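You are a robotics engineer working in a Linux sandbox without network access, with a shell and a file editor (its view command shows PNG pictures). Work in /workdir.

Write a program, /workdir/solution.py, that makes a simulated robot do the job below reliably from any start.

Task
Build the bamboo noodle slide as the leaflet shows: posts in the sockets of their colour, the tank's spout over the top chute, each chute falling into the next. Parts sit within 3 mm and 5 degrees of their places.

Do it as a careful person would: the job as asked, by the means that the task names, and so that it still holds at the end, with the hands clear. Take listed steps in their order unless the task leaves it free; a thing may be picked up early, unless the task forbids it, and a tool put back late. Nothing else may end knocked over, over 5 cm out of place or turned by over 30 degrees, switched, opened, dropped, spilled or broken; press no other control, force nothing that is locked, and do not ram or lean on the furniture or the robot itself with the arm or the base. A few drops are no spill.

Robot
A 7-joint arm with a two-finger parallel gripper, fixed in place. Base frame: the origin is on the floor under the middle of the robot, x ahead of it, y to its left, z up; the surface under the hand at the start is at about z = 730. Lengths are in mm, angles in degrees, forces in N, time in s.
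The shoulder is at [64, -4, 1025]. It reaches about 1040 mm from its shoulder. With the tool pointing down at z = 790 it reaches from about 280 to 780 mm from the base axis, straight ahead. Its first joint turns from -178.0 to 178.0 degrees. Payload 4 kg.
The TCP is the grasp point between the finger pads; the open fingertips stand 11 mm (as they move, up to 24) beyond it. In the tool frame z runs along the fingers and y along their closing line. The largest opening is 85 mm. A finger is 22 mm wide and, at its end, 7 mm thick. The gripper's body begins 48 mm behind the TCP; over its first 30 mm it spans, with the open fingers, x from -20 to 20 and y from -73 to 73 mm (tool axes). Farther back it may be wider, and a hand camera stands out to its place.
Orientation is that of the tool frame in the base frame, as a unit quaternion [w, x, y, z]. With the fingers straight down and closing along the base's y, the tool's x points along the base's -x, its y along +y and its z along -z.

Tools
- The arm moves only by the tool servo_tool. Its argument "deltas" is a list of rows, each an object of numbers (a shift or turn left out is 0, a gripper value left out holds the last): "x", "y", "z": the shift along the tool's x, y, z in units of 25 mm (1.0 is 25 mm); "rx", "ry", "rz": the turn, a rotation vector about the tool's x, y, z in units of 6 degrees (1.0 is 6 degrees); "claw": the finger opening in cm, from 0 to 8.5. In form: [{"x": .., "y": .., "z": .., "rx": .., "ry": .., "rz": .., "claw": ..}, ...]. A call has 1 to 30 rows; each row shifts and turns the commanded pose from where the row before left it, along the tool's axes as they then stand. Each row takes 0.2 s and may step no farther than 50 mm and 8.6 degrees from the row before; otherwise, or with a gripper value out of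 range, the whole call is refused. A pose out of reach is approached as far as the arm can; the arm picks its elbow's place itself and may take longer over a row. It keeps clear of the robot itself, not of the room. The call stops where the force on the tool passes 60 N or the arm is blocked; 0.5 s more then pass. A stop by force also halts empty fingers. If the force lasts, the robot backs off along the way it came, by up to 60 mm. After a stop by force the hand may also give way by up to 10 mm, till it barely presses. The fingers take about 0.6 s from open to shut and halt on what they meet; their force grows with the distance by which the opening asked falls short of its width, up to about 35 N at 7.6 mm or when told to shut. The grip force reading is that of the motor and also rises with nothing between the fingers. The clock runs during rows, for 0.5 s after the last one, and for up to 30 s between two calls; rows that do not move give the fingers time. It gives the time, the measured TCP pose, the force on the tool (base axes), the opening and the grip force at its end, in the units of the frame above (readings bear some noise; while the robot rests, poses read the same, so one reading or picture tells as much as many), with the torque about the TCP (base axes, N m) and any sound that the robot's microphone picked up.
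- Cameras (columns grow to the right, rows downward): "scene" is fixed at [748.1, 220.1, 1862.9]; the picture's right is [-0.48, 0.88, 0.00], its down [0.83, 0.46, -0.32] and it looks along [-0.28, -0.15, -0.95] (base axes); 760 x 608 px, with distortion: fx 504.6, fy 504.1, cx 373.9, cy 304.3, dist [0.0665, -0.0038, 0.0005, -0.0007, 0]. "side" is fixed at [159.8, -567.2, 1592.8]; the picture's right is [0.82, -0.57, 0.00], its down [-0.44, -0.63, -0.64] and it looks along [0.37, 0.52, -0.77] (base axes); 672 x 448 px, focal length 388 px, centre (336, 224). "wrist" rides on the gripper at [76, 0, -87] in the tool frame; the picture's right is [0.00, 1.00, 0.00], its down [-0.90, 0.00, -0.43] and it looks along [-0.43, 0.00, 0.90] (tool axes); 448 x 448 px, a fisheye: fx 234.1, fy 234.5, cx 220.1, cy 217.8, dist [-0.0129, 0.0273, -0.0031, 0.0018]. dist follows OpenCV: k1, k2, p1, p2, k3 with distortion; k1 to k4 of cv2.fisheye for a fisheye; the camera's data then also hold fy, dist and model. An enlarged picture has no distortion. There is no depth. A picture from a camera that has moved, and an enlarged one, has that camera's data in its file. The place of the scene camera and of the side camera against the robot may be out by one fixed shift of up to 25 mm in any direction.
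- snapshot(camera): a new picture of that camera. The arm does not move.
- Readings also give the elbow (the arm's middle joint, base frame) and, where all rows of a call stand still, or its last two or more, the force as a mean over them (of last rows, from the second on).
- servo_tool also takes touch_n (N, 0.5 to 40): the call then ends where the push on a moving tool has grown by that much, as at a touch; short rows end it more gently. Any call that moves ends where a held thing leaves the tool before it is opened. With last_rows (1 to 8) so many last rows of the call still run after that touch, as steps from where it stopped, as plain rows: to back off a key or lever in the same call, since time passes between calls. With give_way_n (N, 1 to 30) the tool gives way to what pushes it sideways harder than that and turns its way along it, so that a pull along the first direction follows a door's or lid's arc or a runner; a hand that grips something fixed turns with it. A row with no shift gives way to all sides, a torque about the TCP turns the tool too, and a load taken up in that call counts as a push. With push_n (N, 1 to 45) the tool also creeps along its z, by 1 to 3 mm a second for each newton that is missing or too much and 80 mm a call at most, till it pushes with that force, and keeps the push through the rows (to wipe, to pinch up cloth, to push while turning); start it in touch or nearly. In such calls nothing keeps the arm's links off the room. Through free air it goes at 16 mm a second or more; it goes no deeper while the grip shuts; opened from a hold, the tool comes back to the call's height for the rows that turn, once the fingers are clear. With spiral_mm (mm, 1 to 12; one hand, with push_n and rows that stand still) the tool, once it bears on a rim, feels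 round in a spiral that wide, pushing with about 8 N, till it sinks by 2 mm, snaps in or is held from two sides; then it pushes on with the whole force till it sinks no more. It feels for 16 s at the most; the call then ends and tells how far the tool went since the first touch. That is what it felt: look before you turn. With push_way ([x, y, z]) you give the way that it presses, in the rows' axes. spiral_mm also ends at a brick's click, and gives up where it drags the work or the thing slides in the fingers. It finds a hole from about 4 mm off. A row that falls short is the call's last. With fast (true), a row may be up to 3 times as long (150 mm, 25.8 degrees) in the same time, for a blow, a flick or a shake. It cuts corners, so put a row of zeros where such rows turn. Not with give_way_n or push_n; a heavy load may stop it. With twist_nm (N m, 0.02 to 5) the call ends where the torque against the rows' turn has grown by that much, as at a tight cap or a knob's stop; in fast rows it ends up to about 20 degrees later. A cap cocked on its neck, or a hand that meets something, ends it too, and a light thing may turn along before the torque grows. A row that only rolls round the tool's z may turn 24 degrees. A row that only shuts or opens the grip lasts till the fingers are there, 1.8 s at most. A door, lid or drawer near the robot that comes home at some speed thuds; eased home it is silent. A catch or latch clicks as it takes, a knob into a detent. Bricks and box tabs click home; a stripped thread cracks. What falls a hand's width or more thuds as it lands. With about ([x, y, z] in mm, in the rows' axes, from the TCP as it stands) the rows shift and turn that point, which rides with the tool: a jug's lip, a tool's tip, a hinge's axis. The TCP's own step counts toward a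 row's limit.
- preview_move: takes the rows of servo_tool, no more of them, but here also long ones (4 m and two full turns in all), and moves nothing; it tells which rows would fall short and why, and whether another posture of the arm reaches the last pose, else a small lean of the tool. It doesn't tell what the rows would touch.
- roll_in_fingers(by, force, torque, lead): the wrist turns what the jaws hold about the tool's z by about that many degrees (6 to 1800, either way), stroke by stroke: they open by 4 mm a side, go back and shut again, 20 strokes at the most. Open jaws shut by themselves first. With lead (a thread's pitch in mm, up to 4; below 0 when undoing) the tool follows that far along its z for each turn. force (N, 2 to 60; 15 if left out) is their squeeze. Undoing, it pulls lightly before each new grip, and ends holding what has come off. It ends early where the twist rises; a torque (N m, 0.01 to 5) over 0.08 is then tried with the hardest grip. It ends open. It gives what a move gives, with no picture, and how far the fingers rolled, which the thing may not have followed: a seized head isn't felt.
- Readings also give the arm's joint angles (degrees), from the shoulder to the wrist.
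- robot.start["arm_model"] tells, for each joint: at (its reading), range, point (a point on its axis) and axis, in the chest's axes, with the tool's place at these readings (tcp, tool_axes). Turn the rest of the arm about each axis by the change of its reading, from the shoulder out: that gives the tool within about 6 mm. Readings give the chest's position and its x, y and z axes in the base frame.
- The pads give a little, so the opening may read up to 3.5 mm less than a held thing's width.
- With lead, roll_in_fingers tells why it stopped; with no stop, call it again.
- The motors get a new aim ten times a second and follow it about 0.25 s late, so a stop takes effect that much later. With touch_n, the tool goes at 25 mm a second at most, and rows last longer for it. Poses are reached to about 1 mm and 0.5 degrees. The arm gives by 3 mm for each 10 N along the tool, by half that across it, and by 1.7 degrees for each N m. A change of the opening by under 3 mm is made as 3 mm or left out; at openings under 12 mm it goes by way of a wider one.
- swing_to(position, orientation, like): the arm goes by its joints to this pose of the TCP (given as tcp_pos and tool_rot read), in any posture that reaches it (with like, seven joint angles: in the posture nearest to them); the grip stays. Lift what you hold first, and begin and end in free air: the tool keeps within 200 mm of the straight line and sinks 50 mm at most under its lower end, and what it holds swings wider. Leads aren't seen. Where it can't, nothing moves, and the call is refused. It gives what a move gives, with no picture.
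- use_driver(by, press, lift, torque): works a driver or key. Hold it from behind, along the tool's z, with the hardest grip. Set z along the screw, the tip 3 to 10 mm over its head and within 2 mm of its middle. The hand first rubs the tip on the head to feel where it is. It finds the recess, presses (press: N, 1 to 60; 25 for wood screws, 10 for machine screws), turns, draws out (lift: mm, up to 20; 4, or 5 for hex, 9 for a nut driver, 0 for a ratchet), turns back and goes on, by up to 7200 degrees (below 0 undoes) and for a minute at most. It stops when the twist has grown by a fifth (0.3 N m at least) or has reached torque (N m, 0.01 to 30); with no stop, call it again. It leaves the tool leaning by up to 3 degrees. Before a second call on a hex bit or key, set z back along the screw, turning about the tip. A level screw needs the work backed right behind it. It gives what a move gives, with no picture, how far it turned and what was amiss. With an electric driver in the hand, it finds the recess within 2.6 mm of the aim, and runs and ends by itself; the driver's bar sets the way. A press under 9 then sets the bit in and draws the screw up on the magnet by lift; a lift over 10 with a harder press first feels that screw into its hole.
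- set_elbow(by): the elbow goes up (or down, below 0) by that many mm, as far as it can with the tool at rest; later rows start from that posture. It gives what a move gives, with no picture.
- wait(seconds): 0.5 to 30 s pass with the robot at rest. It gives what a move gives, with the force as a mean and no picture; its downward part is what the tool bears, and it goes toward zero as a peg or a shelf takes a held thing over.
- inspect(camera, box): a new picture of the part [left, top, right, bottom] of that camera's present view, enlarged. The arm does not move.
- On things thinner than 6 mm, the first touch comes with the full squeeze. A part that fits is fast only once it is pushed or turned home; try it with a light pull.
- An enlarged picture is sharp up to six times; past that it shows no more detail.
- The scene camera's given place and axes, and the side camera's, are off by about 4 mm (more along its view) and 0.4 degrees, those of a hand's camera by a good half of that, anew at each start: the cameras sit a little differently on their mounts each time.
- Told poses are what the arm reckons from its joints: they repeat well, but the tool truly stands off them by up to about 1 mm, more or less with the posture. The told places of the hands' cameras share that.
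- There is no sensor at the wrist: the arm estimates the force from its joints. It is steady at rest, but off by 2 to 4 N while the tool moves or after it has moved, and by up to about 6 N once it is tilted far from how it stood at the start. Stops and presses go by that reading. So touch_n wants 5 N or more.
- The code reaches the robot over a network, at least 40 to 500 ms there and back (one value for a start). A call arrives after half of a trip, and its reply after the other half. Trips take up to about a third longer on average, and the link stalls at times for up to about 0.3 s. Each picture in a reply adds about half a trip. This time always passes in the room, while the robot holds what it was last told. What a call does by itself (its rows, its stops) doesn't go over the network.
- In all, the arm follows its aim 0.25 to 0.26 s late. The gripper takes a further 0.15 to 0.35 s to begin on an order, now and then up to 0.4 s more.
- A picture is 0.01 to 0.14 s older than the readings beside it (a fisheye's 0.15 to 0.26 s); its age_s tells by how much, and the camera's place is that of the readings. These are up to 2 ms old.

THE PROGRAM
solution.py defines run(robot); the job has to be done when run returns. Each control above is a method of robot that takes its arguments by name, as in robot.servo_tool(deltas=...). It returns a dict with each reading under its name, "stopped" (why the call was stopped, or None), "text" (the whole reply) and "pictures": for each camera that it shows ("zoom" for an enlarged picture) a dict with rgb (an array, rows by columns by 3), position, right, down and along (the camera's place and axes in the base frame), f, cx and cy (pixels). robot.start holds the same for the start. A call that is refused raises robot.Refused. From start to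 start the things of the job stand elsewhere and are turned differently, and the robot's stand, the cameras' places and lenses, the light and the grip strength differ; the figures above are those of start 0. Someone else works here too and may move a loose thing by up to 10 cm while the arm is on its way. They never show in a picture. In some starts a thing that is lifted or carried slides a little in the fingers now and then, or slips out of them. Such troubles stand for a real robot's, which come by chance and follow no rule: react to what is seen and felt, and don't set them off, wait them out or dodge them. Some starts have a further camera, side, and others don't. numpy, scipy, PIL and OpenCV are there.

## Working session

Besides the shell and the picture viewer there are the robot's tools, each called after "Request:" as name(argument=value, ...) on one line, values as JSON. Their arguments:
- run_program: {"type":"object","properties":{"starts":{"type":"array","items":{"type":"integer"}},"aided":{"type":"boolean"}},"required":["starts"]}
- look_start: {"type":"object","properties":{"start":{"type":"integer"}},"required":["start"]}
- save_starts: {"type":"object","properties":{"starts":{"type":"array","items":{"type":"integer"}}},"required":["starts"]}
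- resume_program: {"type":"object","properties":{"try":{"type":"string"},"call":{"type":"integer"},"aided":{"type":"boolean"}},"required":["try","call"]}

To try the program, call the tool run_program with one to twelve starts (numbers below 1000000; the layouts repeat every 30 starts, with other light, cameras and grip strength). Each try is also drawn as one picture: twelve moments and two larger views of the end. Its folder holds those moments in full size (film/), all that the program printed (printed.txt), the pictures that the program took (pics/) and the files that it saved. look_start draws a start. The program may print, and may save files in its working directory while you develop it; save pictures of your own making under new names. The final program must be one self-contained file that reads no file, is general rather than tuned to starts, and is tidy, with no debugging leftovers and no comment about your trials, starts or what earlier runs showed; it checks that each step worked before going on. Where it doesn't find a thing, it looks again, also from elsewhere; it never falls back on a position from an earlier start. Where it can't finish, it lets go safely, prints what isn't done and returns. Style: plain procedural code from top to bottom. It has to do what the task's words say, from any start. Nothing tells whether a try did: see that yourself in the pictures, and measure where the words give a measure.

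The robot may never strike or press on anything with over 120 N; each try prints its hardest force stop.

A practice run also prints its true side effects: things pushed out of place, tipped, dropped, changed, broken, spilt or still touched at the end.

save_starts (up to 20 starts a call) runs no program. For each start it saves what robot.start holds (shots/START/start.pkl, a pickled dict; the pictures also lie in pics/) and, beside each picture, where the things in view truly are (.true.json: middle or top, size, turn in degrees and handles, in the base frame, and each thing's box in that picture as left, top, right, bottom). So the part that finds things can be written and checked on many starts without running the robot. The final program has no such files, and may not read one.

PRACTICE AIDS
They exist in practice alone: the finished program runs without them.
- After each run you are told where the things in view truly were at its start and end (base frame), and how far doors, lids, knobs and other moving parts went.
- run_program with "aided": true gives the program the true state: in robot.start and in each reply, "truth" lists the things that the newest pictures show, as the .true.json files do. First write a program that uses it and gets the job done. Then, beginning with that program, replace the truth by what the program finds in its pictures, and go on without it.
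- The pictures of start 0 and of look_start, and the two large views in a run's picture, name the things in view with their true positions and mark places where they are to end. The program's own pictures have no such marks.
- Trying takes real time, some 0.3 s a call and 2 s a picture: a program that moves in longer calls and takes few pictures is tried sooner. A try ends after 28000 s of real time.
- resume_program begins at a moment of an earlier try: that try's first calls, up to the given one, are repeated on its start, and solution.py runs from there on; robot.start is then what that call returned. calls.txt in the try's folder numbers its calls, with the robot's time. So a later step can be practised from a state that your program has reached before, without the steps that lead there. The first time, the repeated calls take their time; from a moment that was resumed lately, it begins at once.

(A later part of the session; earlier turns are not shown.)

```bash
cd /workdir; cat src/e_search.py src/f_plan.py
```

```text
# ---------------------------------------------------------------- finding things on the table

GRID = 3.0
FOUND = 0.4  # the least score of a thing that is there
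CORNER, FAR_CORNER = np.array([150.0, -800.0]), np.array([1050.0, 850.0])
ROUND = (*POSTS, "cup", "tub", "sieve", "lid")


def resting(kind, pose):
    """The pose, lowered or raised onto the table."""
    return shift(z=TABLE - apply(pose, model(kind).cloud)[:, 2].min()) @ pose


def rests(kind, fallen):
    """The ways in which a kind of thing may lie on the table."""
    if kind == "flag":
        return [turn("x", 90) @ turn("z", -8), turn("x", -90) @ turn("z", 8)]
    return [np.eye(4)]


def mosaic(cell, views, height):
    """The views laid together on a level plane, on which things of that height come out sharp."""
    x, y = np.meshgrid(*[np.arange(low, high, GRID, np.float32) for low, high in zip(CORNER, FAR_CORNER)])
    points = np.dstack([x, y, np.full_like(x, TABLE + height)])
    total, weights = features(COLOURS["table"]), 1
    for view in views:
        to_eye = inv(view.told @ cell.mount).astype(np.float32)
        free = np.pad(np.ones(np.array(view.image.shape[:2]) - 2, np.uint8), 1)
        for quad in project(view, apply(to_eye, view.fingers.quads)):
            cv2.fillConvexPoly(free, quad.astype(np.int32), 0)
        pixels = project(view, apply(to_eye, points))
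        weight = sample(cv2.distanceTransform(free, cv2.DIST_L2, 3), pixels)[..., None] ** 2
        total, weights = total + weight * sample(view.image, pixels), weights + weight
    return total / weights


def top_view(kind, pose):
    """A picture of the thing from above, its outline with a rim of table, and the height that shows most."""
    shape, half = model(kind), int(model(kind).radius / GRID) + 3
    view = SimpleNamespace(f=4000 / GRID, centre=np.zeros(2))
    eye = shift(z=TABLE + 4000) @ turn("x", 180)
    u, v = np.meshgrid(*[np.arange(-half, half + 1.0)] * 2)
    depth, colour, number = cast(view, eye, [(shape, pose)], np.c_[u.ravel(), -v.ravel()])
    picture = cv2.GaussianBlur(features(colour).reshape(*u.shape, 3), (0, 0), 0.7)
    mask = cv2.dilate((number == 0).reshape(u.shape).astype(np.float32), np.ones((5, 5)))
    return picture, mask, 4000 - np.percentile(depth[number == 0], 30)


def agreement(ground, picture, mask, yaw):
    """For each place on the ground, how well the picture fits there when turned by the yaw."""
    spin = cv2.getRotationMatrix2D((len(mask) // 2,) * 2, -float(yaw), 1)
    pattern, weight = cv2.warpAffine(picture, spin, mask.shape), cv2.warpAffine(mask, spin, mask.shape)
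    weight /= weight.sum()
    pattern -= np.tensordot(weight, pattern)
    shared = sum(cv2.filter2D(ground[..., k], -1, pattern[..., k] * weight) for k in range(3))
    variety = cv2.filter2D((ground ** 2).sum(2), -1, weight) - (cv2.filter2D(ground, -1, weight) ** 2).sum(2)
    return 2 * shared / (np.tensordot(weight, pattern ** 2).sum() + variety)


def guesses(cell, kind, rest, views, count):
    """Things of a kind at the free places where its top view fits the views best."""
    pose = resting(kind, shift(*-apply(rest, model(kind).middle)) @ rest)
    picture, mask, height = top_view(kind, pose)
    ground = mosaic(cell, views, 0 if kind == "leaflet" else height)
    yaws, flips = np.arange(0, 360, 15 if len(mask) < 50 else 7.5), (0, 180)
    if kind == "leaflet":
        yaws, flips = np.arange(-45, 46, 3), (0,)  # it faces the robot, and only its front edge lies on the table
        mask[:, np.argmax(mask.any(0)) + 7:] = 0
        mask = cv2.dilate(mask, np.ones((13, 7)))
    elif kind in ROUND and abs(rest[2, 2]) > 0.99:
        yaws = flips = (0,)
    scores = [agreement(ground, picture, mask, yaw) for yaw in yaws]
    if kind in POSTS and rest[2, 2] > 0.99:  # under its top, a post is green at every height
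        picture, mask, _ = top_view(kind, resting(kind, DOWN))
        scores[0] += np.mean([agreement(mosaic(cell, views, z), picture, mask, 0)
                              for z in np.linspace(5, POSTS[kind][0] - 20, 4)], 0) * height / 80
    best, which = np.max(scores, 0), np.argmax(scores, 0)
    rows, columns = np.nonzero(best == cv2.dilate(best, np.ones((11, 11))))
    options = []
    for k in np.argsort(-best[rows, columns]):
        place = shift(*CORNER + GRID * np.array([columns[k], rows[k]])) @ turn("z", yaws[which[rows[k], columns[k]]])
        if not crowded(cell, thing(kind, place @ pose)):
            options += [thing(kind, place @ turn("z", flip) @ pose) for flip in flips]
        if len(options) >= count * len(flips):
            break
    return options


def crowded(cell, part):
    """Whether much of the part would lie on the surface of a thing that is known already."""
    points = apply(part.pose, model(part.kind).cloud[::5])
    points = points[points[:, 2] > points[:, 2].min() + 8]
    return any((model(other.kind).tree.query(apply(inv(other.pose), points), distance_upper_bound=6)[0] < 6).mean() > 0.15
               for other in cell.things)


def search(cell, kinds, views, spare=3, fallen=False):
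    """Add the things of these kinds that the views show to the cell. Gives the kinds not found."""
    options = [option for kind in dict.fromkeys(kinds) for rest in rests(kind, fallen)
               for option in guesses(cell, kind, rest, views, kinds.count(kind) + spare)]
    missing = list(kinds)
    for least in (0.6, 0.5, FOUND):  # the plain ones first, since they may hide some of the others
        for option in options:
            fit(cell, option, views, doubt=6 + model(option.kind).radius / 12)
        options.sort(key=lambda option: -option.score * option.edges / (option.edges + model(option.kind).radius))
        for option in options:
            if option.kind in missing and option.score > least and not crowded(cell, option):
                cell.things.append(option)
                missing.remove(option.kind)
        options = [option for option in options if option.kind in missing and option.score > 0.2 and not crowded(cell, option)]
    return missing


# ---------------------------------------------------------------- planning grasps and paths

APPROACH = 60  # the hand comes to a grasp, and leaves it, this far along its fingers
SPARE = 13  # the fingers open this much wider than the thing
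LIFT = 35
EASY, HARD, DETOUR = 5, 12, 3  # costs of jobs
# How deep each kind goes into, or over, what takes it.
DEPTH = {"cup": 5, "tub": 5, "sieve": 28, "chute": PEG, "tank": PEG, "lid": 7, "flag": 24, **dict.fromkeys(POSTS, 17.5)}


@lru_cache(None)
def grasps(kind):
    """The ways to hold a kind of thing, best first: a cost, the tool's pose on the thing and the width."""
    options = []

    def add(point, width, spins=(0,), rolls=(0,), pitches=(0, 12, -12, 24, -24, 36, -36, 48, -48), cost=0.0, on_tool=(0, 0, 0)):
        for spin, roll, pitch in product(spins, rolls, pitches):
            pose = shift(*point) @ turn("z", spin) @ turn("x", roll) @ turn("y", pitch) @ DOWN @ inv(shift(*on_tool))
            options.append(SimpleNamespace(cost=cost + abs(pitch + 3) / 8 + abs(roll) / 3, pose=pose, width=width))

    if kind in POSTS:
        add((0, 0, max(POSTS[kind][0] - 12, 44)), 30)
    elif kind == "cup":
        add((0, 0, 36), 54)
    elif kind == "tub":
        add((0, 47.5, 42), 5, (0, 180), pitches=(0, 12, -12, 24, -24))
    elif kind == "sieve":  # only by the flange: a deeper pinch tips it
        add((0, 46.3, 28.3), 11.5, (0, 180), pitches=(0,), on_tool=(0, 0, fingertip(11)))
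    elif kind == "chute":
        for x in (0, -25, 25):
            add(apply(CHUTE_RIM, np.array([x, 0, 0])), 46, (0, 180), (0, 10, -10, 20, -20, 30, -30),
                cost=abs(x) / 12, on_tool=(0, 0, -3))
    elif kind == "tank":
        add((0, 0, 46), 54, [spin + side for spin in (0, 15, -15, 30, -30, 45, -45) for side in (0, 180)])
    elif kind == "lid":
        for pitch in (0, 12, -12, 24, -24, 36, -36):
            add((0, 0, 14.5 + abs(pitch) / 4), 17.5, pitches=(pitch,), on_tool=(0, 0, fingertip(17.5) - abs(pitch) / 12))
    elif kind == "flag":  # by a corner of the pads, between the socket and the cloth, square to the table when it lies
        for spin, pitch in product((82, -82), (-35, -40, -45, -50, -55, -60, -75, -90)):
            point = apply(turn("z", spin), np.array([4.5, 0, 45]))
            add(point, 12, (spin,), pitches=(pitch,), cost=pitch / 8, on_tool=(-11, 0, fingertip(12)))
    elif kind == "flag tip":
        for pitch in (0, 6, -6, 12, -12):
            add((0, 0, 153 + abs(pitch) / 5), 12, range(0, 360, 15), pitches=(pitch,), on_tool=(0, 0, fingertip(12)))
    return sorted(options, key=lambda option: option.cost)


def obstacles(cell, without=None):
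    return np.vstack([apply(part.pose, model(part.kind).cloud) for part in cell.things if part is not without])


def box_distance(points, pose, boxes):
    """How near the points and the table come to boxes that ride on the pose; 40 mm at the most."""
    local = apply(inv(pose), points)
    local = local[((local > boxes[:, 0].min(0) - 40) & (local < boxes[:, 1].max(0) + 40)).all(1), None]
    outside = np.maximum(boxes[:, 0] - local, local - boxes[:, 1])
    distances = norm(outside.clip(0), axis=2) + outside.max(2).clip(None, 0)
    return min(distances.min(initial=40), pose[2, 3] + (boxes * pose[2, :3]).min(1).sum(1).min() - TABLE + 4)


def clearance(points, tool, gap, sweep=0):
    """How near the points come to the hand, swept back along its fingers, and to the forearm."""
    boxes = hand_boxes(gap)
    boxes[:, 0, 2] -= sweep
    j1, j2 = joints_at(tool)[:2]
    elbow = (shift(*SHOULDER) @ turn("z", j1) @ turn("y", j2) @ shift(z=UPPER_ARM))[:3, 3]
    wrist = tool[:3, 3] - HAND * tool[:3, 2]
    high = points[points[:, 2] > min(wrist[2], elbow[2]) - 100] - wrist
    off_forearm = high - (high @ unit(elbow - wrist)).clip(0, FOREARM)[:, None] * unit(elbow - wrist)
    return min(box_distance(points, tool, boxes), norm(off_forearm, axis=1).min(initial=100) - 55)


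def best_stand(points, part_pose, grasp, yaws, rise):
    """The best tool pose for a grasp on a thing that may be taken as turned by any of the yaws, with its cost."""
    options = []
    for yaw, cost in yaws.items():
        tool = part_pose @ turn("z", yaw) @ grasp.pose
        room = min(joint_room(pose) for pose in (tool, shift(z=rise) @ tool, tool @ shift(z=-APPROACH)))
        if room > 0:
            options.append((cost + max(0, 12 - room) / 3 + abs(joints_at(tool)[5]) / 150, yaw, tool))
    best = np.inf, None
    for cost, _, tool in sorted(options, key=lambda option: option[:2]):
        if cost < best[0]:
            gap = grasp.width + SPARE
            clear = min(clearance(points, tool, gap, APPROACH), clearance(points, shift(z=rise) @ tool, grasp.width))
            if clear > 1.5 and cost + max(0, 30 / clear - 2) < best[0]:
                best = cost + max(0, 30 / clear - 2), tool
    return best


def yaws_for(kind, pose):
    """The turns about its own axis with which a part may be handled, and what each costs."""
    yaws = range(-180, 180, 15)
    if kind == "flag" and pose[2, 2] > 0.9:  # it can be turned once it stands in its socket
        return {yaw: abs(yaw) / 90 for yaw in yaws}
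    return dict.fromkeys(yaws if kind in ROUND else (0,), 0)


def covered(points, kind, pose):
    """Whether something is in the way of lifting a part from this pose."""
    return any(model(kind).tree.query(apply(inv(shift(z=DEPTH[kind] + rise) @ pose), points), distance_upper_bound=2)[0].min() < 2
               for rise in (10, 25, 40))


def plan(cell, part, goal):
    """The best grasp that serves both to take the part and to set it at the goal; its cost is endless if there is none."""
    points, rise = obstacles(cell, part), DEPTH[part.kind] + LIFT
    best = SimpleNamespace(cost=np.inf)
    if covered(points, part.kind, part.pose) or covered(points, part.kind, goal):
        return best
    for grasp in grasps(part.kind):
        if grasp.cost >= best.cost:
            break
        cost, take = best_stand(points, part.pose, grasp, yaws_for(part.kind, part.pose) if part.kind in ROUND else {0: 0}, LIFT)
        if grasp.cost + cost < best.cost:
            cost += grasp.cost + best_stand(points, goal, grasp, yaws_for(part.kind, goal), rise)[0]
            if cost < best.cost:
                best = SimpleNamespace(cost=cost, part=part, grasp=grasp, take=take, goal=goal)
    return best


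def free_places(cell, part, rest):
    """Poses in which the part could lie on the table among the others, those easiest to reach first."""
    shape, others = model(part.kind), cKDTree(obstacles(cell, part)[:, :2])
    lying = resting(part.kind, shift(*-apply(rest, shape.middle)) @ rest)
    yaws = (0,) if part.kind in ROUND and rest[2, 2] > 0.9 else range(0, 360, 30)
    places = []
    for x, y, yaw in product(range(300, 750, 60), range(-540, 650, 60), yaws):
        pose = shift(x, y) @ turn("z", yaw) @ lying
        outline_xy = apply(pose, shape.cloud[::10])[:, :2]
        room = others.query(outline_xy)[0].min()
        if room > 45 and (outline_xy @ cell.table[:, :2].T + cell.table[:, 2]).max() < 0:
            places.append((abs(np.hypot(x - SHOULDER[0], y) - 520) - min(room, 130), pose))
    return [pose for _, pose in sorted(places, key=lambda place: place[0])]


def plan_aside(cell, part, goal=None):
    """The best job that moves the part to a free place, from which the goal, if any, is to be had."""
    start, best = part.pose, SimpleNamespace(cost=np.inf)
    rest = max(rests(part.kind, True), key=lambda rest: rest[2, :3] @ start[2, :3])
    for count, pose in enumerate(free_places(cell, part, rest)[:150]):
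        part.pose = pose
        later = 0 if goal is None else plan(cell, part, goal).cost
        part.pose = start
        if later < best.cost:
            job = plan(cell, part, pose)
            job.cost += later
            best = min(best, job, key=lambda option: option.cost)
        if best.cost < EASY + count / 4:
            break
    return best


def plan_step(cell, kind, goal):
    """The next job toward a goal: straight there if that is easy, else by way of the table or past a neighbour."""
    loose = [part for part in cell.things if part.step is None and part.kind in DEPTH]
    parts = [part for part in loose if part.kind == kind]
    if not parts:
        raise RuntimeError(f"no {kind} is to be seen")
    best = min((plan(cell, part, goal) for part in parts), key=lambda job: job.cost)
    for part, other in product(parts, loose):
        if best.cost > HARD and other is not part and norm(middle(other) - middle(part)) < 200:
            cell.things = [each for each in cell.things if each is not other]
            later = plan(cell, part, goal).cost + DETOUR
            cell.things.append(other)
            if later < best.cost:
                job = plan_aside(cell, other)
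                job.cost += later
                best = min(best, job, key=lambda option: option.cost)
    for part in parts:
        if best.cost > HARD + DETOUR:
            job = plan_aside(cell, part, goal)
            job.cost += DETOUR
            best = min(best, job, key=lambda option: option.cost)
    if best.cost == np.inf:
        raise RuntimeError(f"the {kind} can't be brought to its place")
    return best


def plan_twist(cell, flag, degrees):
    """A grasp on the standing flag's tip with which it can be turned by as much of the angle as possible."""
    points = obstacles(cell, flag)
    for stroke in sorted({np.clip(degrees, -most, most) for most in (90, 70, 50, 30)}, key=abs, reverse=True):
        for grasp in grasps("flag tip"):
            poses = [flag.pose @ turn("z", share * stroke) @ grasp.pose for share in np.linspace(0, 1, 7)]
            if (min(map(joint_room, poses)) > 8 and abs(joints_at(poses[0])[5] - joints_at(poses[-1])[5]) < 150
                    and all(clearance(points, pose, grasp.width + SPARE, APPROACH) > 6 for pose in poses)):
                return grasp, stroke
    raise RuntimeError("the flag can't be turned")


def leg_clearance(cell, points, leg):
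    """The least clearance of the hand and its load along a leg; below zero where the arm can't follow."""
    least = 40
    for tool in [leg(0)] + steps(leg, 25):
        least = min(least, clearance(points, tool, cell.gap) if joint_room(tool) > -3 else -50)
        if cell.held:
            shape = model(cell.held.kind)
            to_box = box_distance(points, tool @ cell.grip, np.array([[shape.low, shape.high]]))
            if to_box < 15:
                to_box = max(to_box, shape.tree.query(apply(inv(tool @ cell.grip), points), distance_upper_bound=20)[0].min() - 5)
            least = min(least, to_box)
        if least < -5:
            break
    return least


def raised(tool, height):
    """The pose at another height, drawn toward the shoulder as far as reach demands."""
    inward = unit(np.r_[SHOULDER[:2] - (tool[:2, 3] - HAND * tool[:2, 2]), 0])
    poses = [shift(*inward * pull) @ shift(z=height - tool[2, 3]) @ tool for pull in range(0, 200, 10)]
    return next((pose for pose in poses if joint_room(pose) > 0), poses[0])


def way_up(cell, points, tool, height):
    """Poses from the tool's pose up to a height, with a step aside first where that is clearer, and whether they are clear."""
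    wanted, best = min(12, leg_clearance(cell, points, straight(tool, tool)) - 1), (-np.inf, None)
    for x, y in [(0, 0)] + [(30 * np.cos(a), 30 * np.sin(a)) for a in np.radians(np.arange(0, 360, 45))]:
        poses = [tool, shift(x, y) @ tool, raised(shift(x, y) @ tool, height)]
        clear = min(leg_clearance(cell, points, straight(a, b)) for a, b in zip(poses, poses[1:]))
        best = max(best, (clear, poses), key=lambda option: option[0])
        if clear >= wanted:
            break
    return best[1], best[0] >= min(wanted, 2)


def route(cell, goal):
    """The lowest clear way to a pose: the poses up, and the poses down after a swing across."""
    points, best = obstacles(cell, cell.held), (0, None, None)
    tops = [apply(part.pose, model(part.kind).cloud)[:, 2].max() for part in cell.things
            if part.step is None and part.kind != "leaflet" and part is not cell.held]
    drop = -apply(goal @ cell.grip, model(cell.held.kind).cloud)[:, 2].min() + goal[2, 3] if cell.held else 0
    for height in np.arange(max(cell.aim[2, 3], goal[2, 3], max(tops) + max(drop, 40) + 20), 1290, 35):
        across = leg_clearance(cell, points, by_joints(raised(cell.aim, height), raised(goal, height)))
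        if across > best[0]:
            (up, clear_up), (down, clear_down) = (way_up(cell, points, pose, height) for pose in (cell.aim, goal))
            if clear_up and clear_down:
                best = across, up, down[::-1]
        if best[0] >= 25:
            break
    if best[0] == 0:
        raise RuntimeError("there is no clear way for the arm")
    return best[1:]
```

```bash
cd /workdir; cat src/g_look.py src/h_task.py
```

```text
# ---------------------------------------------------------------- going and looking

SURVEY = [(azimuth, 430) for azimuth in (-60, -32, -2, 30, 62)] + [(azimuth, 690) for azimuth in (48, 25, 3, -19, -41)]
SURVEY_HEIGHT = 520
THERE = 0.25  # the least score of a thing that hasn't moved


def check_grip(cell):
    if cell.held and cell.gap < cell.grasp.width / 2:
        part, cell.held = cell.held, None
        cell.things = [other for other in cell.things if other is not part]
        raise RuntimeError(f"the {part.kind} has slipped out")


def check_arrival(cell, arrived):
    if not arrived:
        pause(cell, 1)
        check_grip(cell)
        raise RuntimeError("the hand met something")


def go(cell, pose, step=40):
    """Move straight through free air."""
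    if max(apart(cell.aim, pose)) > 0.2:
        check_arrival(cell, move(cell, pose, step))


def cross(cell, pose):
    """Go by the joints, in pieces short enough for the arm to swing."""
    leg, pieces = by_joints(cell.aim, pose), 1 + int(abs(joints_at(pose) - joints_at(cell.aim))[:3].max() / 55)
    for share in np.arange(1, pieces + 1) / pieces:
        try:
            check_arrival(cell, swing(cell, leg(share)))
        except cell.robot.Refused:
            check_arrival(cell, follow(cell, steps(by_joints(cell.aim, leg(share)), 40)))


def look(cell, points=None):
    """A view of the hand camera, enlarged about the points or else as wide as it goes."""
    pause(cell)
    check_grip(cell)
    if cell.held:
        cell.held.pose = cell.tool @ cell.grip
    lens, centre, half = cell.robot.start["pictures"]["wrist"], np.full(2, 224), 160
    if points is not None:
        local = apply(inv(cell.tool @ CAMERA), points)
        pixels = unit(local[:, :2]) * np.arctan2(norm(local[:, :2], axis=1), local[:, 2])[:, None] * lens["f"]
        pixels = np.clip(pixels + [lens["cx"], lens["cy"]], [60, 45], [388, 330])
        half = np.clip(np.ptp(pixels, axis=0).max() / 2 + 15, 45, 140)
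        centre = np.clip((pixels.min(0) + pixels.max(0)) / 2, np.array([50, 35]) + half, 398 - half)
    box = np.r_[centre - half, centre + half].round().astype(int).tolist()
    return as_view(cell.robot.inspect(camera="wrist", box=box)["pictures"]["zoom"], cell.tool, cell.gap)


def points_of(part):
    return apply(part.pose, model(part.kind).cloud[::3])


def refit(cell, part, views, doubt=6.0):
    """Fit a thing that rests on the table or on other things."""
    spins = 1e-4 if part.kind in ROUND and part.pose[2, 2] > 0.9 else 1
    if apply(part.pose, model(part.kind).cloud)[:, 2].min() < TABLE + 3:
        return fit(cell, part, views, ON_TABLE * [1, 1, 1, 1, 1, spins], doubt=doubt)
    starts = [part.pose]
    if part.kind == "flag":  # its cloth may pull it over in the socket
        starts.append(part.pose @ turn("y", 3.5))
    return fit_from(cell, part, views, starts, np.array([2, 2, 1, 2, 2, 3 * spins]), part.pose)


def check_around(cell, place):
    """Make sure in a wide view that the loose things near a place are where they were."""
    view = look(cell)
    for part in cell.things:
        if part.step is None and part is not cell.held and norm((points_of(part) - place)[:, :2], axis=1).min() < 180:
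            before = part.pose
            score, part.pose = refit(cell, part, [view]), before
            if score < THERE and part.edges > 30:
                raise RuntimeError(f"the {part.kind} isn't where it was")


def travel(cell, goal, check=True):
    """Go to a pose, up, across and down unless it is near, with a look at what stands there before going down."""
    distance, degrees = apart(cell.aim, goal)
    down = [goal]
    if distance > 130 or degrees > 25 or leg_clearance(cell, obstacles(cell, cell.held), straight(cell.aim, goal)) < 5:
        up, (top, *down) = route(cell, goal)
        for pose in up:
            go(cell, pose)
        cross(cell, top)
        if check:
            check_around(cell, goal[:3, 3])
    for pose in down:
        go(cell, pose)


def calibrate(cell):
    """Find how the camera sits on its mount, from views of the board with the hand turned round."""
    centre, views = middle(cell.board), []
    azimuth = angle(centre[1], centre[0] - SHOULDER[0])
    for height, rolls in (280, (-120, 0, 120)), (110, (120, 0, -120)):
        for roll in rolls:
            pose = shift(*centre[:2], TABLE + BOARD_TOP + height) @ turn("z", azimuth + 180 + roll) @ DOWN
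            leg = by_joints(cell.aim, pose)
            if leg_clearance(cell, obstacles(cell), leg) > 25 and apart(cell.aim, pose)[0] < 250:
                cross(cell, pose)
            elif joint_room(pose) > 0 and clearance(obstacles(cell), pose, cell.gap) > 25:
                travel(cell, pose, False)
            else:
                continue
            views.append(look(cell, apply(cell.board.pose, model("board").cloud)))
    for doubt in 8, 3:
        fit(cell, cell.board, views, doubt=doubt, mount_spread=np.array([3, 3, 3, 0.4, 0.4, 0.4]))


def rise(cell, height):
    for pose in way_up(cell, obstacles(cell), cell.aim, height)[0] if cell.things else [raised(cell.aim, height)]:
        go(cell, pose)


def survey_views(cell, spots):
    """Views straight down on the table from high above everything."""
    poses = [looking_down(*spot, SURVEY_HEIGHT) for spot in spots]
    rise(cell, max(poses[0][2, 3], cell.aim[2, 3]))
    set_gap(cell, 85)
    views = []
    for pose in poses:
        cross(cell, pose)
        views.append(look(cell, apply(pose @ CAMERA, np.array([[-250, -250, 520], [250, 250, 520]]))))
    return views


def misfit(part, seat):
    """How far a part is from its seat, as a share of what is allowed. Heights are seen less well than places."""
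    offset, centre = inv(seat) @ part.pose, model(part.kind).middle * [0, 0, 1]
    tilt = angle(norm(offset[:2, 2]), offset[2, 2]) if part.kind in ROUND else apart(seat, part.pose)[1]
    return max(norm((apply(offset, centre) - centre) / [3, 3, 4]), tilt / 4.5)


def check_built(cell, views):
    """Count parts that are seen to be off their seats, and all that rests on them, as loose again."""
    for number, step in enumerate(STEPS):
        part, seat = placed(cell, number), cell.board.pose @ step.pose
        if not part:
            continue
        part.pose = seat
        if part.kind in ROUND and any(number in STEPS[other.step].on for other in cell.things if other.step):
            continue  # what it carries tells more about it
        yaws = (0,) if part.kind in ROUND else (0, *range(-170, 180, 20))
        fit_from(cell, part, views, [seat @ turn("z", yaw) for yaw in yaws], np.array([3, 3, 1, 2, 2, 1e-3 if part.kind in ROUND else 10]), seat)
        if part.edges < 80 or part.score > THERE and misfit(part, seat) < 1.5:
            part.pose = seat
            if all(placed(cell, below) for below in step.on):
                continue
        elif part.score < THERE:
            cell.things = [other for other in cell.things if other is not part]
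        part.step = None


def find_board(cell, views):
    """Make sure of the board's place; what is built goes with it."""
    if cell.board and refit(cell, cell.board, views) > FOUND:
        return True
    known, cell.things = [part for part in cell.things if part is not cell.board], []
    lost, first = search(cell, ["board"], views, 1), not cell.board
    cell.board = cell.board if lost else cell.things[0]
    cell.things = known + [cell.board] * bool(cell.board)
    if first and not lost:
        calibrate(cell)
    return not lost


def survey(cell):
    """Look the whole table over: keep what is still where it was, and search for the rest."""
    views, found = [], False
    for spots in SURVEY, [(azimuth + 11, radius + 50) for azimuth, radius in SURVEY]:
        views += survey_views(cell, spots)
        found = find_board(cell, views)
        if found:
            cell.things = [part for part in cell.things if part is cell.board or part.step is not None or refit(cell, part, views) > FOUND]
            check_built(cell, views)
            missing = ["board", "leaflet"] + [step.kind for step in STEPS]
            for part in cell.things:
                missing.remove(part.kind)
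            if not search(cell, search(cell, missing, views), views, 15, True):
                break
    if not found:
        raise RuntimeError("the board isn't to be seen")
    if cell.table is None:  # the table reaches at least as far as the things on it
        cell.table = ConvexHull(obstacles(cell)[:, :2]).equations


# ---------------------------------------------------------------- taking and placing

def sight_held(cell, views):
    """Fit the part in the fingers, where it may have slid along the pads or swung round their closing line."""
    part, by_rim = cell.held, cell.held.kind in ("tub", "sieve")
    slip = to_vector(cell.grip @ cell.grasp.pose) * [1, 0, 1, by_rim, 1, 0]
    grip = from_vector(slip) @ inv(cell.grasp.pose)
    starts = [shift(z=-slide) @ cell.tool @ turn("y", pitch) @ grip for pitch in (0, -15, 15, -30, 30, -50, 50) for slide in (0, 12)]
    spread = np.array([4, 1, 4, 4, 4, 0.2] if by_rim else [4, 0.15, 4, 0.1, 4, 0.2])
    if fit_from(cell, part, views, starts, spread, cell.tool) < THERE:
        part.pose = starts[0]
    cell.grip = inv(cell.tool) @ part.pose


def close_in(cell, part, grasp):
    """Go to the part, look at it again, go down over it and shut the fingers."""
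    set_gap(cell, grasp.width + SPARE)
    travel(cell, part.pose @ grasp.pose @ shift(z=-APPROACH))
    before = part.pose
    if refit(cell, part, [look(cell, points_of(part))], doubt=8) < 0.3 or apart(before, part.pose)[0] > 8:
        raise RuntimeError(f"the {part.kind} isn't where it was")
    tool = part.pose @ grasp.pose
    go(cell, tool @ shift(z=-30), 15)
    pause(cell)
    if not move(cell, tool, 5, touch_n=8):
        go(cell, tool @ shift(z=-APPROACH), 15)
        raise RuntimeError(f"the hand met something at the {part.kind}")
    set_gap(cell, 0)
    cell.held, cell.grasp, cell.grip = part, grasp, inv(cell.tool) @ part.pose
    if abs(cell.gap - grasp.width) > 4:
        release(cell, part.pose)
        raise RuntimeError(f"the grip on the {part.kind} is wrong")


def release(cell, pose):
    """Open the fingers and draw them back from the part, which is left at the pose."""
    cell.held.pose, cell.held = pose, None
    set_gap(cell, max(cell.gap, cell.grasp.width) + SPARE)
    go(cell, cell.aim @ shift(z=-APPROACH), 15)


def take(cell, job):
    part = job.part
    part.pose = job.take @ inv(job.grasp.pose)
    close_in(cell, part, job.grasp)
    height = apply(part.pose, model(part.kind).cloud)[:, 2].min() - TABLE
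    go(cell, shift(z=LIFT + (DEPTH[part.kind] if height > 10 else 0)) @ cell.aim, 12)
    sight_held(cell, [look(cell, apply(cell.tool @ cell.grip, model(part.kind).cloud))])


def sight_seat(cell, step, views):
    """The pose that a step's part is to have, by the board and by the parts that are to carry it."""
    level, seat = cell.board.pose, cell.board.pose @ step.pose
    fit(cell, cell.board, views, np.array([3, 3, 0.5, 0.05, 0.05, 0.3]), shift(*seat[:3, 3]))
    board, cell.board.pose = cell.board.pose, level
    if cell.board.edges < 60:
        board = level
    elif cell.board.score < THERE:
        raise RuntimeError("the board isn't where it was")
    offsets = []
    for number in step.on:
        support, top = placed(cell, number), np.array([0, 0, model(STEPS[number].kind).high[2]])
        support.pose = board @ STEPS[number].pose
        expected = apply(support.pose, top)
        fit(cell, support, views, np.array([3, 3, 0.5, 0.3, 0.3, 0.001 if support.kind in ROUND else 2]), shift(*expected))
        if support.edges > 40:
            if support.score < THERE:
                raise RuntimeError(f"the {support.kind} isn't in its place")
            offsets.append(apply(support.pose, top) - expected)
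    return shift(*np.mean(offsets or [np.zeros(3)], 0)) @ board @ step.pose


def vantage(cell, tool):
    """A clear pose beside this one, from which the camera sees past the held part."""
    points, side = obstacles(cell, cell.held), unit(tool[:3, 1] * [1, 1, 0])
    ahead = np.cross(side, [0, 0, -1])
    poses = [shift(*side * aside + ahead * back) @ tool for back in (-45, 0) for aside in (60, -60, 35, -35, 0)]
    enough = min(15, leg_clearance(cell, points, straight(tool, tool)) - 3)
    return max(poses, key=lambda pose: min(leg_clearance(cell, points, straight(pose, tool)), enough) + min(joint_room(pose), 3))


def lower(cell, goal, depth):
    """Bring the held part down to the goal by touch. Gives how far above it the part stops."""
    tool = goal @ inv(cell.grip)
    go(cell, shift(z=cell.aim[2, 3] - tool[2, 3]) @ tool, 15)
    go(cell, shift(z=depth + 18) @ tool, 10)
    pause(cell)
    move(cell, shift(z=-3.5) @ tool, 3, touch_n=12)
    if depth and cell.tool[2, 3] - tool[2, 3] > 2.5:  # it has met a rim, so feel round for the way in
        note(cell, cell.robot.servo_tool(deltas=[{}] * 3, push_n=14, spiral_mm=4, push_way=(-cell.tool[2, :3]).tolist()))
    pause(cell)
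    check_grip(cell)
    return cell.tool[2, 3] - tool[2, 3]


def stand_for(cell, goal):
    """The cost and the tool's pose with which the part, as it is held now, can be set at the goal."""
    kind, grasp = cell.held.kind, SimpleNamespace(pose=inv(cell.grip), width=cell.grasp.width)
    return best_stand(obstacles(cell, cell.held), goal, grasp, yaws_for(kind, goal), DEPTH[kind] + LIFT)


def put(cell, goal, step=None):
    """Set the held part down at the goal: the seat of a step, or a place on the table. Gives where it should be then."""
    part = cell.held
    depth = DEPTH[part.kind] if step else 0
    for _ in range(4):
        tool, grip = stand_for(cell, goal)[1], cell.grip
        if tool is None:
            raise RuntimeError(f"the {part.kind} is held too awry")
        seat = tool @ grip
        travel(cell, vantage(cell, shift(z=depth + LIFT) @ tool))
        views = [look(cell, apply(cell.tool @ grip, model(part.kind).cloud))]
        if step:
            views.append(look(cell, apply(goal, model(part.kind).cloud * [1.3, 1.3, 0])))
        sight_held(cell, views)
        if step:
            seat = sight_seat(cell, step, views) @ inv(goal) @ seat
        if max(apart(grip, cell.grip)) < 5:
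            if lower(cell, seat, depth) < (max(4, depth / 2) if step else 15):
                release(cell, cell.tool @ cell.grip if step else seat)
                return seat
            go(cell, shift(z=depth + LIFT) @ seat @ inv(cell.grip), 10)
    raise RuntimeError(f"the {part.kind} doesn't go in")


def put_aside(cell):
    """Set the held part down at a free place."""
    pause(cell)
    check_grip(cell)
    part, upward = cell.held, (cell.tool @ cell.grip)[2, :3]
    for rest in sorted(rests(part.kind, True), key=lambda rest: -rest[2, :3] @ upward):
        for pose in free_places(cell, part, rest):
            if stand_for(cell, pose)[0] < HARD:
                put(cell, pose)
                return
    raise RuntimeError(f"there is no place for the {part.kind}")


def check_seen(cell, part):
    if refit(cell, part, [look(cell, points_of(part))]) < THERE:
        raise RuntimeError(f"the {part.kind} isn't where it was put")


def trim_flag(cell, flag, goal):
    """Turn the flag in its socket by its tip, stroke by stroke, till it stands upright and points the right way.

    Its foot is pushed toward the cloth's side of the socket, where the wall keeps it from leaning over.
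    """
    propped = shift(z=160) @ turn("y", -1.3) @ shift(z=-160)
    for strokes in range(8):
        offset = inv(flag.pose) @ goal
        degrees = angle(offset[1, 0], offset[0, 0])
        if abs(degrees) < 2.5 and (misfit(flag, goal) < 0.8 or strokes > 5):
            return
        grasp, stroke = plan_twist(cell, flag, degrees)
        close_in(cell, flag, grasp)
        poses = steps(lambda share: goal @ turn("z", share * stroke - degrees) @ inv(cell.grip), 10)
        poses.append(poses[-1] @ cell.grip @ propped @ inv(cell.grip))
        follow(cell, poses)
        release(cell, goal @ turn("z", stroke - degrees))
        check_seen(cell, flag)
    raise RuntimeError("the flag doesn't stay turned")


def do_step(cell, number):
    """Do the next job toward a step, and mark its part once that is seen to sit right."""
    step = STEPS[number]
    goal = cell.board.pose @ step.pose
    near = [part for part in cell.things if part.kind == step.kind and part.step is None and apart(part.pose, goal)[0] < 5]
    if near and step.kind == "flag":
        trim_flag(cell, near[0], goal)
        near[0].step = number
    elif near and misfit(near[0], goal) < 0.8:
        near[0].step = number
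    else:
        job = plan_step(cell, step.kind, goal)
        take(cell, job)
        seat = put(cell, job.goal, step if job.goal is goal else None)
        check_seen(cell, job.part)
        if job.goal is goal and step.kind != "flag":
            if misfit(job.part, seat) > 1:
                raise RuntimeError(f"the {step.kind} doesn't sit right")
            job.part.step = number


def give_up(cell):
    """Set down what is held, wherever the hand is if need be, and draw the hand clear."""
    try:
        if cell.held:
            move(cell, shift(z=TABLE - cell.aim[2, 3]) @ cell.aim, 5, touch_n=8)
            release(cell, cell.tool @ cell.grip)
        rise(cell, max(cell.aim[2, 3], TABLE + 400))
    except (RuntimeError, cell.robot.Refused) as trouble:
        print(f"The hand isn't clear: {trouble}.")
    print("Not done:", ", ".join(f"{STEPS[number].kind} (step {number + 1})" for number in open_steps(cell)) or "the last check")


def run(robot):
    cell = SimpleNamespace(robot=robot, things=[], board=None, table=None, mount=np.eye(4), held=None)
    note(cell, robot.start)
    cell.aim = cell.tool
    build(cell, True)


def build(cell, unsure):
    troubles = 0
    for _ in range(80):
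        try:
            if cell.held:
                put_aside(cell)
            if unsure or not open_steps(cell):
                survey(cell)
            if not open_steps(cell):
                print("The noodle slide is built.")
                return
            unsure = False
            do_step(cell, open_steps(cell)[0])
        except (RuntimeError, cell.robot.Refused) as trouble:
            print(f"Looking again, since {trouble}.")
            unsure, troubles = True, troubles + 1
            if troubles == 12:
                break
    give_up(cell)
```

```bash
cd /workdir; cat src/dev_hooks.py src/dev_exp.py off.py lg.py sub.py mock.py; ls runs
```

```text
# ---- development hooks
import time, pickle, sys, traceback
np.set_printoptions(precision=2, suppress=True, linewidth=200)
DEV = SimpleNamespace(quiet=0, looks=[], truth=None, calls=0, clock=0, t0=time.time(), cell=None)
_KIND={'noodle slide board':'board','short bamboo post':'red','medium bamboo post':'yellow','long bamboo post':'blue','tank bamboo post':'white','bamboo chute':'chute','bamboo water tank':'tank','tank lid':'lid','catch tub':'tub','bamboo sieve':'sieve','dipping cup':'cup'}
_print=print
def log(*a):
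    with open('log.txt','a') as f: _print(f'[{DEV.calls} {DEV.clock:.0f}s]', *a, file=f)
def print(*a,**k): log('PRINT',*a); _print(f'[{DEV.calls}]',*a,**k)
def _state(cell):
    return dict(things=[(p.kind,p.pose,p.step) for p in cell.things], mount=cell.mount, tool=cell.tool, gap=cell.gap,
                held=next((i for i,p in enumerate(cell.things) if p is cell.held),None), grip=getattr(cell,'grip',None),
                extra={k:v for k,v in vars(cell).items() if k in ('grasp','table')}, calls=DEV.calls)
class _Robot:
    def __init__(s, r): s.r=r; s.start=r.start; s.Refused=r.Refused
    def __getattr__(s, n):
        f=getattr(s.r,n)
        def call(**k):
            DEV.calls+=1
            try: r=f(**k)
            except s.Refused as e:
                log('REFUSED',n,e); raise
            DEV.clock=r.get('clock',DEV.clock) or DEV.clock
            if r.get('truth'): DEV.truth=r['truth']
            if r.get('stopped'): log('  stop',n,r['stopped'][:48],r.get('force'),r.get('tcp_pos'))
            t=r.get('text','')
            with open('trace.txt','a') as o: _print(DEV.calls,n,r.get('tcp_pos'),r.get('force'),r.get('finger_gap'),r.get('grip_force'),r.get('joint angles'),k.get('box',''),file=o)
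            if 'spiral_mm' in k: log('  SPIRAL',' | '.join(t.splitlines()[:2])[:330],r.get('force'),r.get('tcp_pos'))
            for l in t.splitlines():
                if 'sound' in l.lower() or 'heard' in l.lower(): log('  SOUND',l)
            return r
        return call
def _wrap(name, before=None, after=None, quiet=False):
    f=globals()[name]
    def g(*a, **k):
        x=before(*a, **k) if before else None
        DEV.quiet+=quiet
        try: r=f(*a, **k)
        finally: DEV.quiet-=quiet
        if after: after(r, x, *a, **k)
        return r
    globals()[name]=g
def _after_fit(r, before, cell, part, views, *a, **k):
    if DEV.quiet: return
    c=shift(*apply(before,model(part.kind).middle))
    d=to_vector(inv(c)@part.pose@inv(before)@c)
    log(f'   fit {part.kind} {r:.2f} n{part.edges} d',d,'at',part.pose[:3,3])
def _after_look(r, x, cell, *a, **k):
    DEV.looks.append(_state(cell)); pickle.dump(DEV.looks,open('looks.pkl','wb'))
def _before_step(cell, number):
    log('==== STEP',number,STEPS[number].kind, f'real {time.time()-DEV.t0:.0f}')
    pickle.dump(_state(cell),open(f'state_{DEV.calls}.pkl','wb'))
def _after_survey(r,x,cell,*a,**k):
    log('mount',to_vector(cell.mount))
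    for p in cell.things: log('  ',p.kind,p.step,round(p.score,2),p.pose[:3,3],round(angle(p.pose[1,0],p.pose[0,0])),round(p.pose[2,2],2))
def _before_take(cell,job):
    log('take',job.part.kind,job.part.pose[:3,3],'cost',round(job.cost,1),'tilt',round(np.degrees(np.arccos(-job.take[2,2]))),'joints',joints_at(job.take).round(0),'goal',job.goal[:3,3])
_wrap('fit', lambda cell,part,*a,**k: part.pose, _after_fit)
def _after_from(r, x, cell, part, views, starts, *a):
    if DEV.quiet: return
    c=shift(*apply(starts[0],model(part.kind).middle))
    log(f'   fits {part.kind} {r:.2f} n{part.edges} d',to_vector(inv(c)@part.pose@inv(starts[0])@c),'at',part.pose[:3,3])
_wrap('fit_from', after=_after_from, quiet=True)
_wrap('sight_held', after=lambda r,x,cell,v: log('  slip',to_vector(cell.grip@cell.grasp.pose),cell.gap))
_wrap('search', after=lambda r,x,*a,**k: log('search missing',r), quiet=True)
_wrap('look', after=_after_look)
_wrap('do_step', _before_step)
_wrap('survey', after=_after_survey)
_wrap('take', _before_take)
_wrap('close_in', after=lambda r,x,cell,part,grasp: log('  gripped',cell.gap,'off',to_vector(inv(part.pose@grasp.pose)@cell.tool),'j3',cell.elbow_turn))
_wrap('lower', after=lambda r,x,cell,goal,*a: log('  lowered',round(r,2),'off',to_vector(inv(goal@inv(cell.grip))@cell.tool),'force',cell.force,'j3',cell.elbow_turn))
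_wrap('misfit', after=lambda r,x,part,seat: log('  misfit',round(r,2),to_vector(inv(seat)@part.pose)))
_wrap('plan_step', lambda *a: time.time(), lambda r,t,*a: log('planned in',round(time.time()-t,1)))
_wrap('plan_twist', after=lambda r,x,cell,flag,d: log('twist',round(d,1),r[1],'tilt',round(np.degrees(np.arccos(-r[0].pose[2,2])))))
_wrap('put_aside', lambda *a: log('PUT ASIDE'))
_run=run
def run(robot):
    try: _run(_Robot(robot))
    except Exception: traceback.print_exc(file=sys.stdout)
    log('END', f'real {time.time()-DEV.t0:.0f}')

def build(cell, unsure, _build=build):
    first = np.array(cell.robot.start['tcp_pos'])
    if norm(first - [379.8, 321.1, 1019.3]) < 1:
        _seat = sight_seat
        rng = np.random.default_rng(0)
        def offset_seat(cell, step, views):
            a = rng.uniform(0, 6.28); log('OFFSET', 2.5 * np.cos(a), 2.5 * np.sin(a))
            return shift(2.5 * np.cos(a), 2.5 * np.sin(a)) @ _seat(cell, step, views)
        globals()['sight_seat'] = offset_seat
        globals()['misfit'] = lambda part, seat, f=misfit: f(part, min((cell.board.pose @ s.pose for s in STEPS if s.kind == part.kind), key=lambda p: apart(p, seat)[0]))
        return _build(cell, unsure)
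    survey(cell)
    _grasps = grasps
    for name, y, z, roll, deep in [('A', 46.3, 28.5, 0, 0), ('B', 46.1, 27.3, 0, 0), ('C', 46.3, 30.2, 22, 7), ('D', 46.2, 30, 12, 5), ('E', 46.3, 29.3, 0, 0)]:
        gs = [SimpleNamespace(cost=0, width=12, pose=shift(0, y, z) @ turn('x', -roll) @ turn('z', spin) @ DOWN @ inv(shift(z=fingertip(12) - deep))) for spin in (0, 180)]
        globals()['grasps'] = lambda kind: gs if kind == 'sieve' else _grasps(kind)
        log('OPTION', name)
        try:
            sieve = next(p for p in cell.things if p.kind == 'sieve')
            take(cell, plan(cell, sieve, sieve.pose))
            home = cell.aim
            for k in range(3):
                follow(cell, [shift(*d) @ home for d in [(0, 0, 20), (0, 25, 30), (0, 0, 0), (25, 0, 25), (0, 0, 0), (0, -25, 25), (0, 0, 0)]])
                pause(cell, 7)
                sight_held(cell, [look(cell, apply(cell.tool @ cell.grip, model('sieve').cloud))])
            seat = shift(*sieve.pose[:2, 3], TABLE) @ turn('z', angle(sieve.pose[1, 0], sieve.pose[0, 0]))
            lower(cell, seat, 0); release(cell, seat); check_seen(cell, sieve)
        except RuntimeError as e:
            print(name, e); cell.held = None; survey(cell)
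import glob,json,sys,time,pickle,os
exec(''.join(open(f).read() for f in sorted(glob.glob('/workdir/src/[a-z]_*.py'))))
np.set_printoptions(precision=2,suppress=True,linewidth=200)
def loadv(f,gap=85):
    c=json.load(open(f[:-4]+'.json')); c['rgb']=cv2.imread(f)[:,:,::-1].copy()
    v=as_view(c,np.eye(4),gap); v=as_view(c,v.told@inv(CAMERA),gap); v.rgb=c['rgb']; v.file=f; return v
KIND={'noodle slide board':'board','short bamboo post':'red','medium bamboo post':'yellow','long bamboo post':'blue','tank bamboo post':'white','bamboo chute':'chute','bamboo water tank':'tank','tank lid':'lid','catch tub':'tub','bamboo sieve':'sieve','dipping cup':'cup'}
def truth(s):
    out=[]
    for f in sorted(glob.glob(f'/workdir/shots/{s%30}/pics/*.true.json')):
        for t in json.load(open(f))['things']:
            if t['name'] not in KIND: continue
            k=KIND[t['name']]; P=shift(*t['centre'][:2],TABLE)@turn('z',t['yaw'])
            if k=='tank': P=P@shift(-17)
            if not any(o.kind==k and norm(o.pose[:3,3]-P[:3,3])<5 for o in out): out.append(thing(k,P))
    return out
def draw(cell,v,parts,s=2):
    im=cv2.resize(v.rgb[:,:,::-1],None,fx=s,fy=s,interpolation=cv2.INTER_CUBIC)
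    for p in parts:
        e=outline(cell,p,v)
        if not e: continue
        o,l=match(v,e,1.5); g=l*np.exp(-0.5*(o/1.3)**2)
        for u,q in zip(e.pixels,g): cv2.circle(im,tuple(np.round((u+0.5)*s-0.5).astype(int).tolist()),1,(255,255,0) if q>0.5 else (255,0,255),-1)
    return im
def sheet(ims,cols,f='pics/m1.png'):
    ims=list(ims); ims+= [0*ims[0]]*(-len(ims)%cols)
    cv2.imwrite('/workdir/'+f,np.vstack([np.hstack(ims[i:i+cols]) for i in range(0,len(ims),cols)]))
def yaw(P): return angle(P[1,0],P[0,0])
def looks(run):
    L=pickle.load(open(f'/workdir/runs/{run}/looks.pkl','rb')); F=sorted(glob.glob(f'/workdir/runs/{run}/pics/*zoom.png'),key=lambda f:int(os.path.basename(f).split('_')[0]))
    assert len(L)==len(F),(len(L),len(F))
    return list(zip(L,F))
def restore(st,f=None):
    cell=SimpleNamespace(mount=st['mount'],things=[],tool=st['tool'],aim=st['tool'],gap=st['gap'],grip=st['grip'],**st['extra'])
    for k,P,n in st['things']:
        cell.things.append(thing(k,P)); cell.things[-1].step=n
    cell.board=next((p for p in cell.things if p.kind=='board'),None); cell.held=None if st['held'] is None else cell.things[st['held']]
    if cell.held: cell.held.pose=cell.tool@cell.grip
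    if f is None: return cell
    c=json.load(open(f[:-4]+'.json')); c['rgb']=cv2.imread(f)[:,:,::-1].copy()
    v=as_view(c,st['tool'],st['gap']); v.rgb=c['rgb']; v.file=f; v.calls=st['calls']
    return cell,v
def show(run,calls,cols=3,s=1.5,overlay=True):
    ims=[]
    for st,f in looks(run):
        if st['calls'] in calls:
            cell,v=restore(st,f); im=draw(cell,v,cell.things if overlay else [],s); cv2.putText(im,f"{run} {st['calls']}",(5,20),0,0.6,(255,255,255),2); ims.append(im)
    return ims
import sys,re
run,a,b=sys.argv[1],int(sys.argv[2]),int(sys.argv[3]); pat=sys.argv[4] if len(sys.argv)>4 else None
for l in open(f'/workdir/runs/{run}/log.txt'):
    m=re.match(r'\[(\d+) ',l)
    if m and a<=int(m.group(1))<=b:
        l=re.sub(r'\s+',' ',l.rstrip()).replace('[ ','[').replace(' ]',']').replace('-0. ','0 ').replace(' 0. ',' 0 ')
        if pat and not re.search(pat,l): continue
        if not pat and re.match(r'\[\d+ \d+s\] \w+ (None|\d+) ',l) and 'lowered' not in l and 'twist' not in l: continue
        print(re.sub("was asked; the commanded.*got","",l)[:170])
def sub(f,*pairs):
    s=open('/workdir/src/'+f).read()
    for a,b in pairs:
        assert s.count(a)==1,(f,a,s.count(a)); s=s.replace(a,b)
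    open('/workdir/src/'+f,'w').write(s)
"""Kinematic stand-in for the robot, with a flat-shaded renderer: for catching logic errors offline."""
import sys, os, re, time, glob
import off
from off import np, cv2, SimpleNamespace, Rotation, shift, turn, apply, inv, norm, from_vector, to_vector, model, truth, thing, TABLE
class Refused(Exception): pass
class Mock:
    Refused=Refused
    def __init__(s, things, events=None):
        s.things=things; s.tool=shift(380,321,1019)@off.DOWN; s.gap=85; s.held=None; s.clock=0; s.n=0; s.events=events; s.rng=np.random.default_rng(0); s.minclear=99
        s.start=s.reply(); s.start['pictures']={'wrist':dict(f=234.1,cx=220.1,cy=217.8)}
    def reply(s, stopped=None):
        s.n+=1
        if s.events: stopped=s.events(s) or stopped
        x,y,z,w=Rotation.from_matrix(s.tool[:3,:3]).as_quat()
        return dict(tcp_pos=s.tool[:3,3].round(3).tolist(),tool_rot=[w,x,y,z],finger_gap=s.gap,force=[0,0,0],stopped=stopped,text='',clock=s.clock,**{'joint angles':np.insert(off.joints_at(s.tool),2,0).round(1).tolist()})
    def to(s,pose):
        s.tool=pose
        if s.held: s.held.pose=pose@s.grip
        pts=np.vstack([apply(p.pose,model(p.kind).cloud[::2]) for p in s.things if p is not s.held])
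        c=off.clearance(pts,pose,s.gap)
        if c<0: print('MOCK: hand hits',round(c,1),pose[:3,3],s.n)
        if off.joint_room(pose)<-4: print('MOCK: out of range',pose[:3,3],off.joints_at(pose))
    def servo_tool(s,deltas,touch_n=None,**k):
        assert 1<=len(deltas)<=30
        if touch_n and s.held: pass
        for r in deltas:
            v=np.array([r.get(a,0) for a in('x','y','z','rx','ry','rz')])*[25,25,25,6,6,6]
            if norm(v[:3])>50 or (norm(v[3:])>8.6 and norm(v[3:5])>1e-6): raise Refused('row too long')
            s.clock+=0.2
            if v.any(): s.to(s.tool@from_vector(v))
            if 'claw' in r:
                want=r['claw']*10
                if want==0:
                    best=None; tip=off.fingertip(s.gap)
                    for p in s.things:
                        q=apply(inv(s.tool)@p.pose,model(p.kind).cloud); q=q[(abs(q[:,0])<13)&(abs(q[:,1])<s.gap/2+1)&(q[:,2]<tip+(4 if p.kind=="sieve" else 1.5))&(q[:,2]>tip-38)]
                        if len(q): best=p,np.ptp(q[:,1])
                    s.held,s.gap=best if best else (None,0)
                    if s.held: s.grip=inv(s.tool)@s.held.pose; s.gap={'tub':5,'sieve':12,'flag':12}.get(s.held.kind,s.gap)
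                else:
                    if s.held:
                        p=s.held; low=apply(p.pose,model(p.kind).cloud)[:,2].min()
                        p.pose=shift(z=TABLE-low if low<TABLE+8 else 3.5 if s.touch else 0)@p.pose
                    s.held,s.gap=None,want
        if deltas[0].keys()-{'claw'}: s.touch=bool(touch_n)
        s.clock+=0.5; return s.reply()
    def wait(s,seconds): s.clock+=seconds; return s.reply()
    def swing_to(s,position,orientation,like):
        w,x,y,z=orientation; P=shift(*position); P[:3,:3]=Rotation.from_quat([x,y,z,w]).as_matrix()
        leg=off.by_joints(s.tool,P)
        for a in (.25,.5,.75): s.to(leg(a))
        s.to(P); s.clock+=3; return s.reply()
    def inspect(s,camera,box):
        c=(np.array(box,float).reshape(2,2)-[220.1,217.8])/234.1; assert min(box)>=0 and max(box)<=448
        c=np.array([[c[0,0],c[0,1]],[c[1,0],c[1,1]],[c[0,0],c[1,1]],[c[1,0],c[0,1]]]); r=norm(c,axis=1)[:,None]; c=c/r*np.tan(r.clip(0,1.0))
        f=448/np.ptp(c,axis=0).max(); ctr=224-f*(c.min(0)+c.max(0))/2; eye=s.tool@off.CAMERA; S=2
        depth=np.full((448*S,448*S),1e9,np.float32); im=np.zeros((448*S,448*S,3),np.float32)+off.COLOURS['table']
        for sh,P in [(model(p.kind),p.pose) for p in s.things]+[(off.surface(off.finger_faces(s.gap,s.tool)),np.eye(4))]:
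            L=inv(eye)@P; Q=apply(L,sh.quads); N=sh.normals@L[:3,:3].T; o=(Q[:,0]*N).sum(1); U=(Q[...,:2]/Q[...,2:].clip(1)*f+ctr)*S-.5
            col=sh.colours*(0.7+0.3*sh.normals@P[2,:3])[:,None]
            for k in np.nonzero((o<0)&(Q[...,2].min(1)>5)&(U.max(1)>0).all(1)&(U.min(1)<448*S).all(1))[0]:
                x0,y0=np.floor(U[k].min(0)).clip(0,448*S-1).astype(int); x1,y1=np.ceil(U[k].max(0)).clip(0,448*S-1).astype(int)+1
                u,v=np.meshgrid(np.arange(x0,x1),np.arange(y0,y1)); m=np.ones(u.shape,bool)
                for a,b in zip(U[k],np.roll(U[k],-1,0)): m&=(a[0]-u)*(b[1]-v)-(a[1]-v)*(b[0]-u)<1e-6
                d=o[k]/(((u+.5)/S-ctr[0])/f*N[k,0]+((v+.5)/S-ctr[1])/f*N[k,1]+N[k,2]); m&=(d<depth[y0:y1,x0:x1])&(d>0)
                depth[y0:y1,x0:x1][m]=d[m]; im[y0:y1,x0:x1][m]=col[k]
        rgb=(cv2.GaussianBlur(cv2.resize(im.astype(np.float32),(448,448),interpolation=cv2.INTER_AREA),(0,0),.7)+s.rng.normal(0,2,(448,448,3))).clip(0,255).astype(np.uint8)
        s.last=rgb; r=s.reply(); r['pictures']={'zoom':dict(rgb=rgb,position=eye[:3,3],right=eye[:3,0],down=eye[:3,1],along=eye[:3,2],f=f,cx=ctr[0],cy=ctr[1])}
        return r
def world(run):
    import pickle
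    st=pickle.load(open(sorted(glob.glob(f'/workdir/runs/{run}/state_*.pkl'),key=lambda f:int(re.findall(r'\d+',f)[-1]))[0],'rb'))
    return [thing(k,P) for k,P,n in st['things']]
def go(m,name='mock'):
    os.makedirs(f'/tmp/{name}',exist_ok=True); os.chdir(f'/tmp/{name}'); os.system('rm -f *')
    G={}; exec(open('/tmp/sol_mock.py').read(),G); G['run'](m)
    B=next(p for p in m.things if p.kind=='board')
    print('end',m.n,round(m.clock),[(s.kind,round(float(min(off.misfit(p,B.pose@s.pose) for p in m.things if p.kind==s.kind)),1)) for s in off.STEPS])
if __name__=='__main__': go(Mock(world(sys.argv[1])),sys.argv[1])
002_start0
003_start0
004_start0
005_start0
006_start0
007_start0
008_start0
009_start0
010_start0
011_start0
012_start0
012_start13
012_start2
012_start7
013_start0
013_start2
014_start0
014_start2
014_start3
014_start7
015_start0
015_start3
015_start7
016_start0
016_start3
016_start7
```

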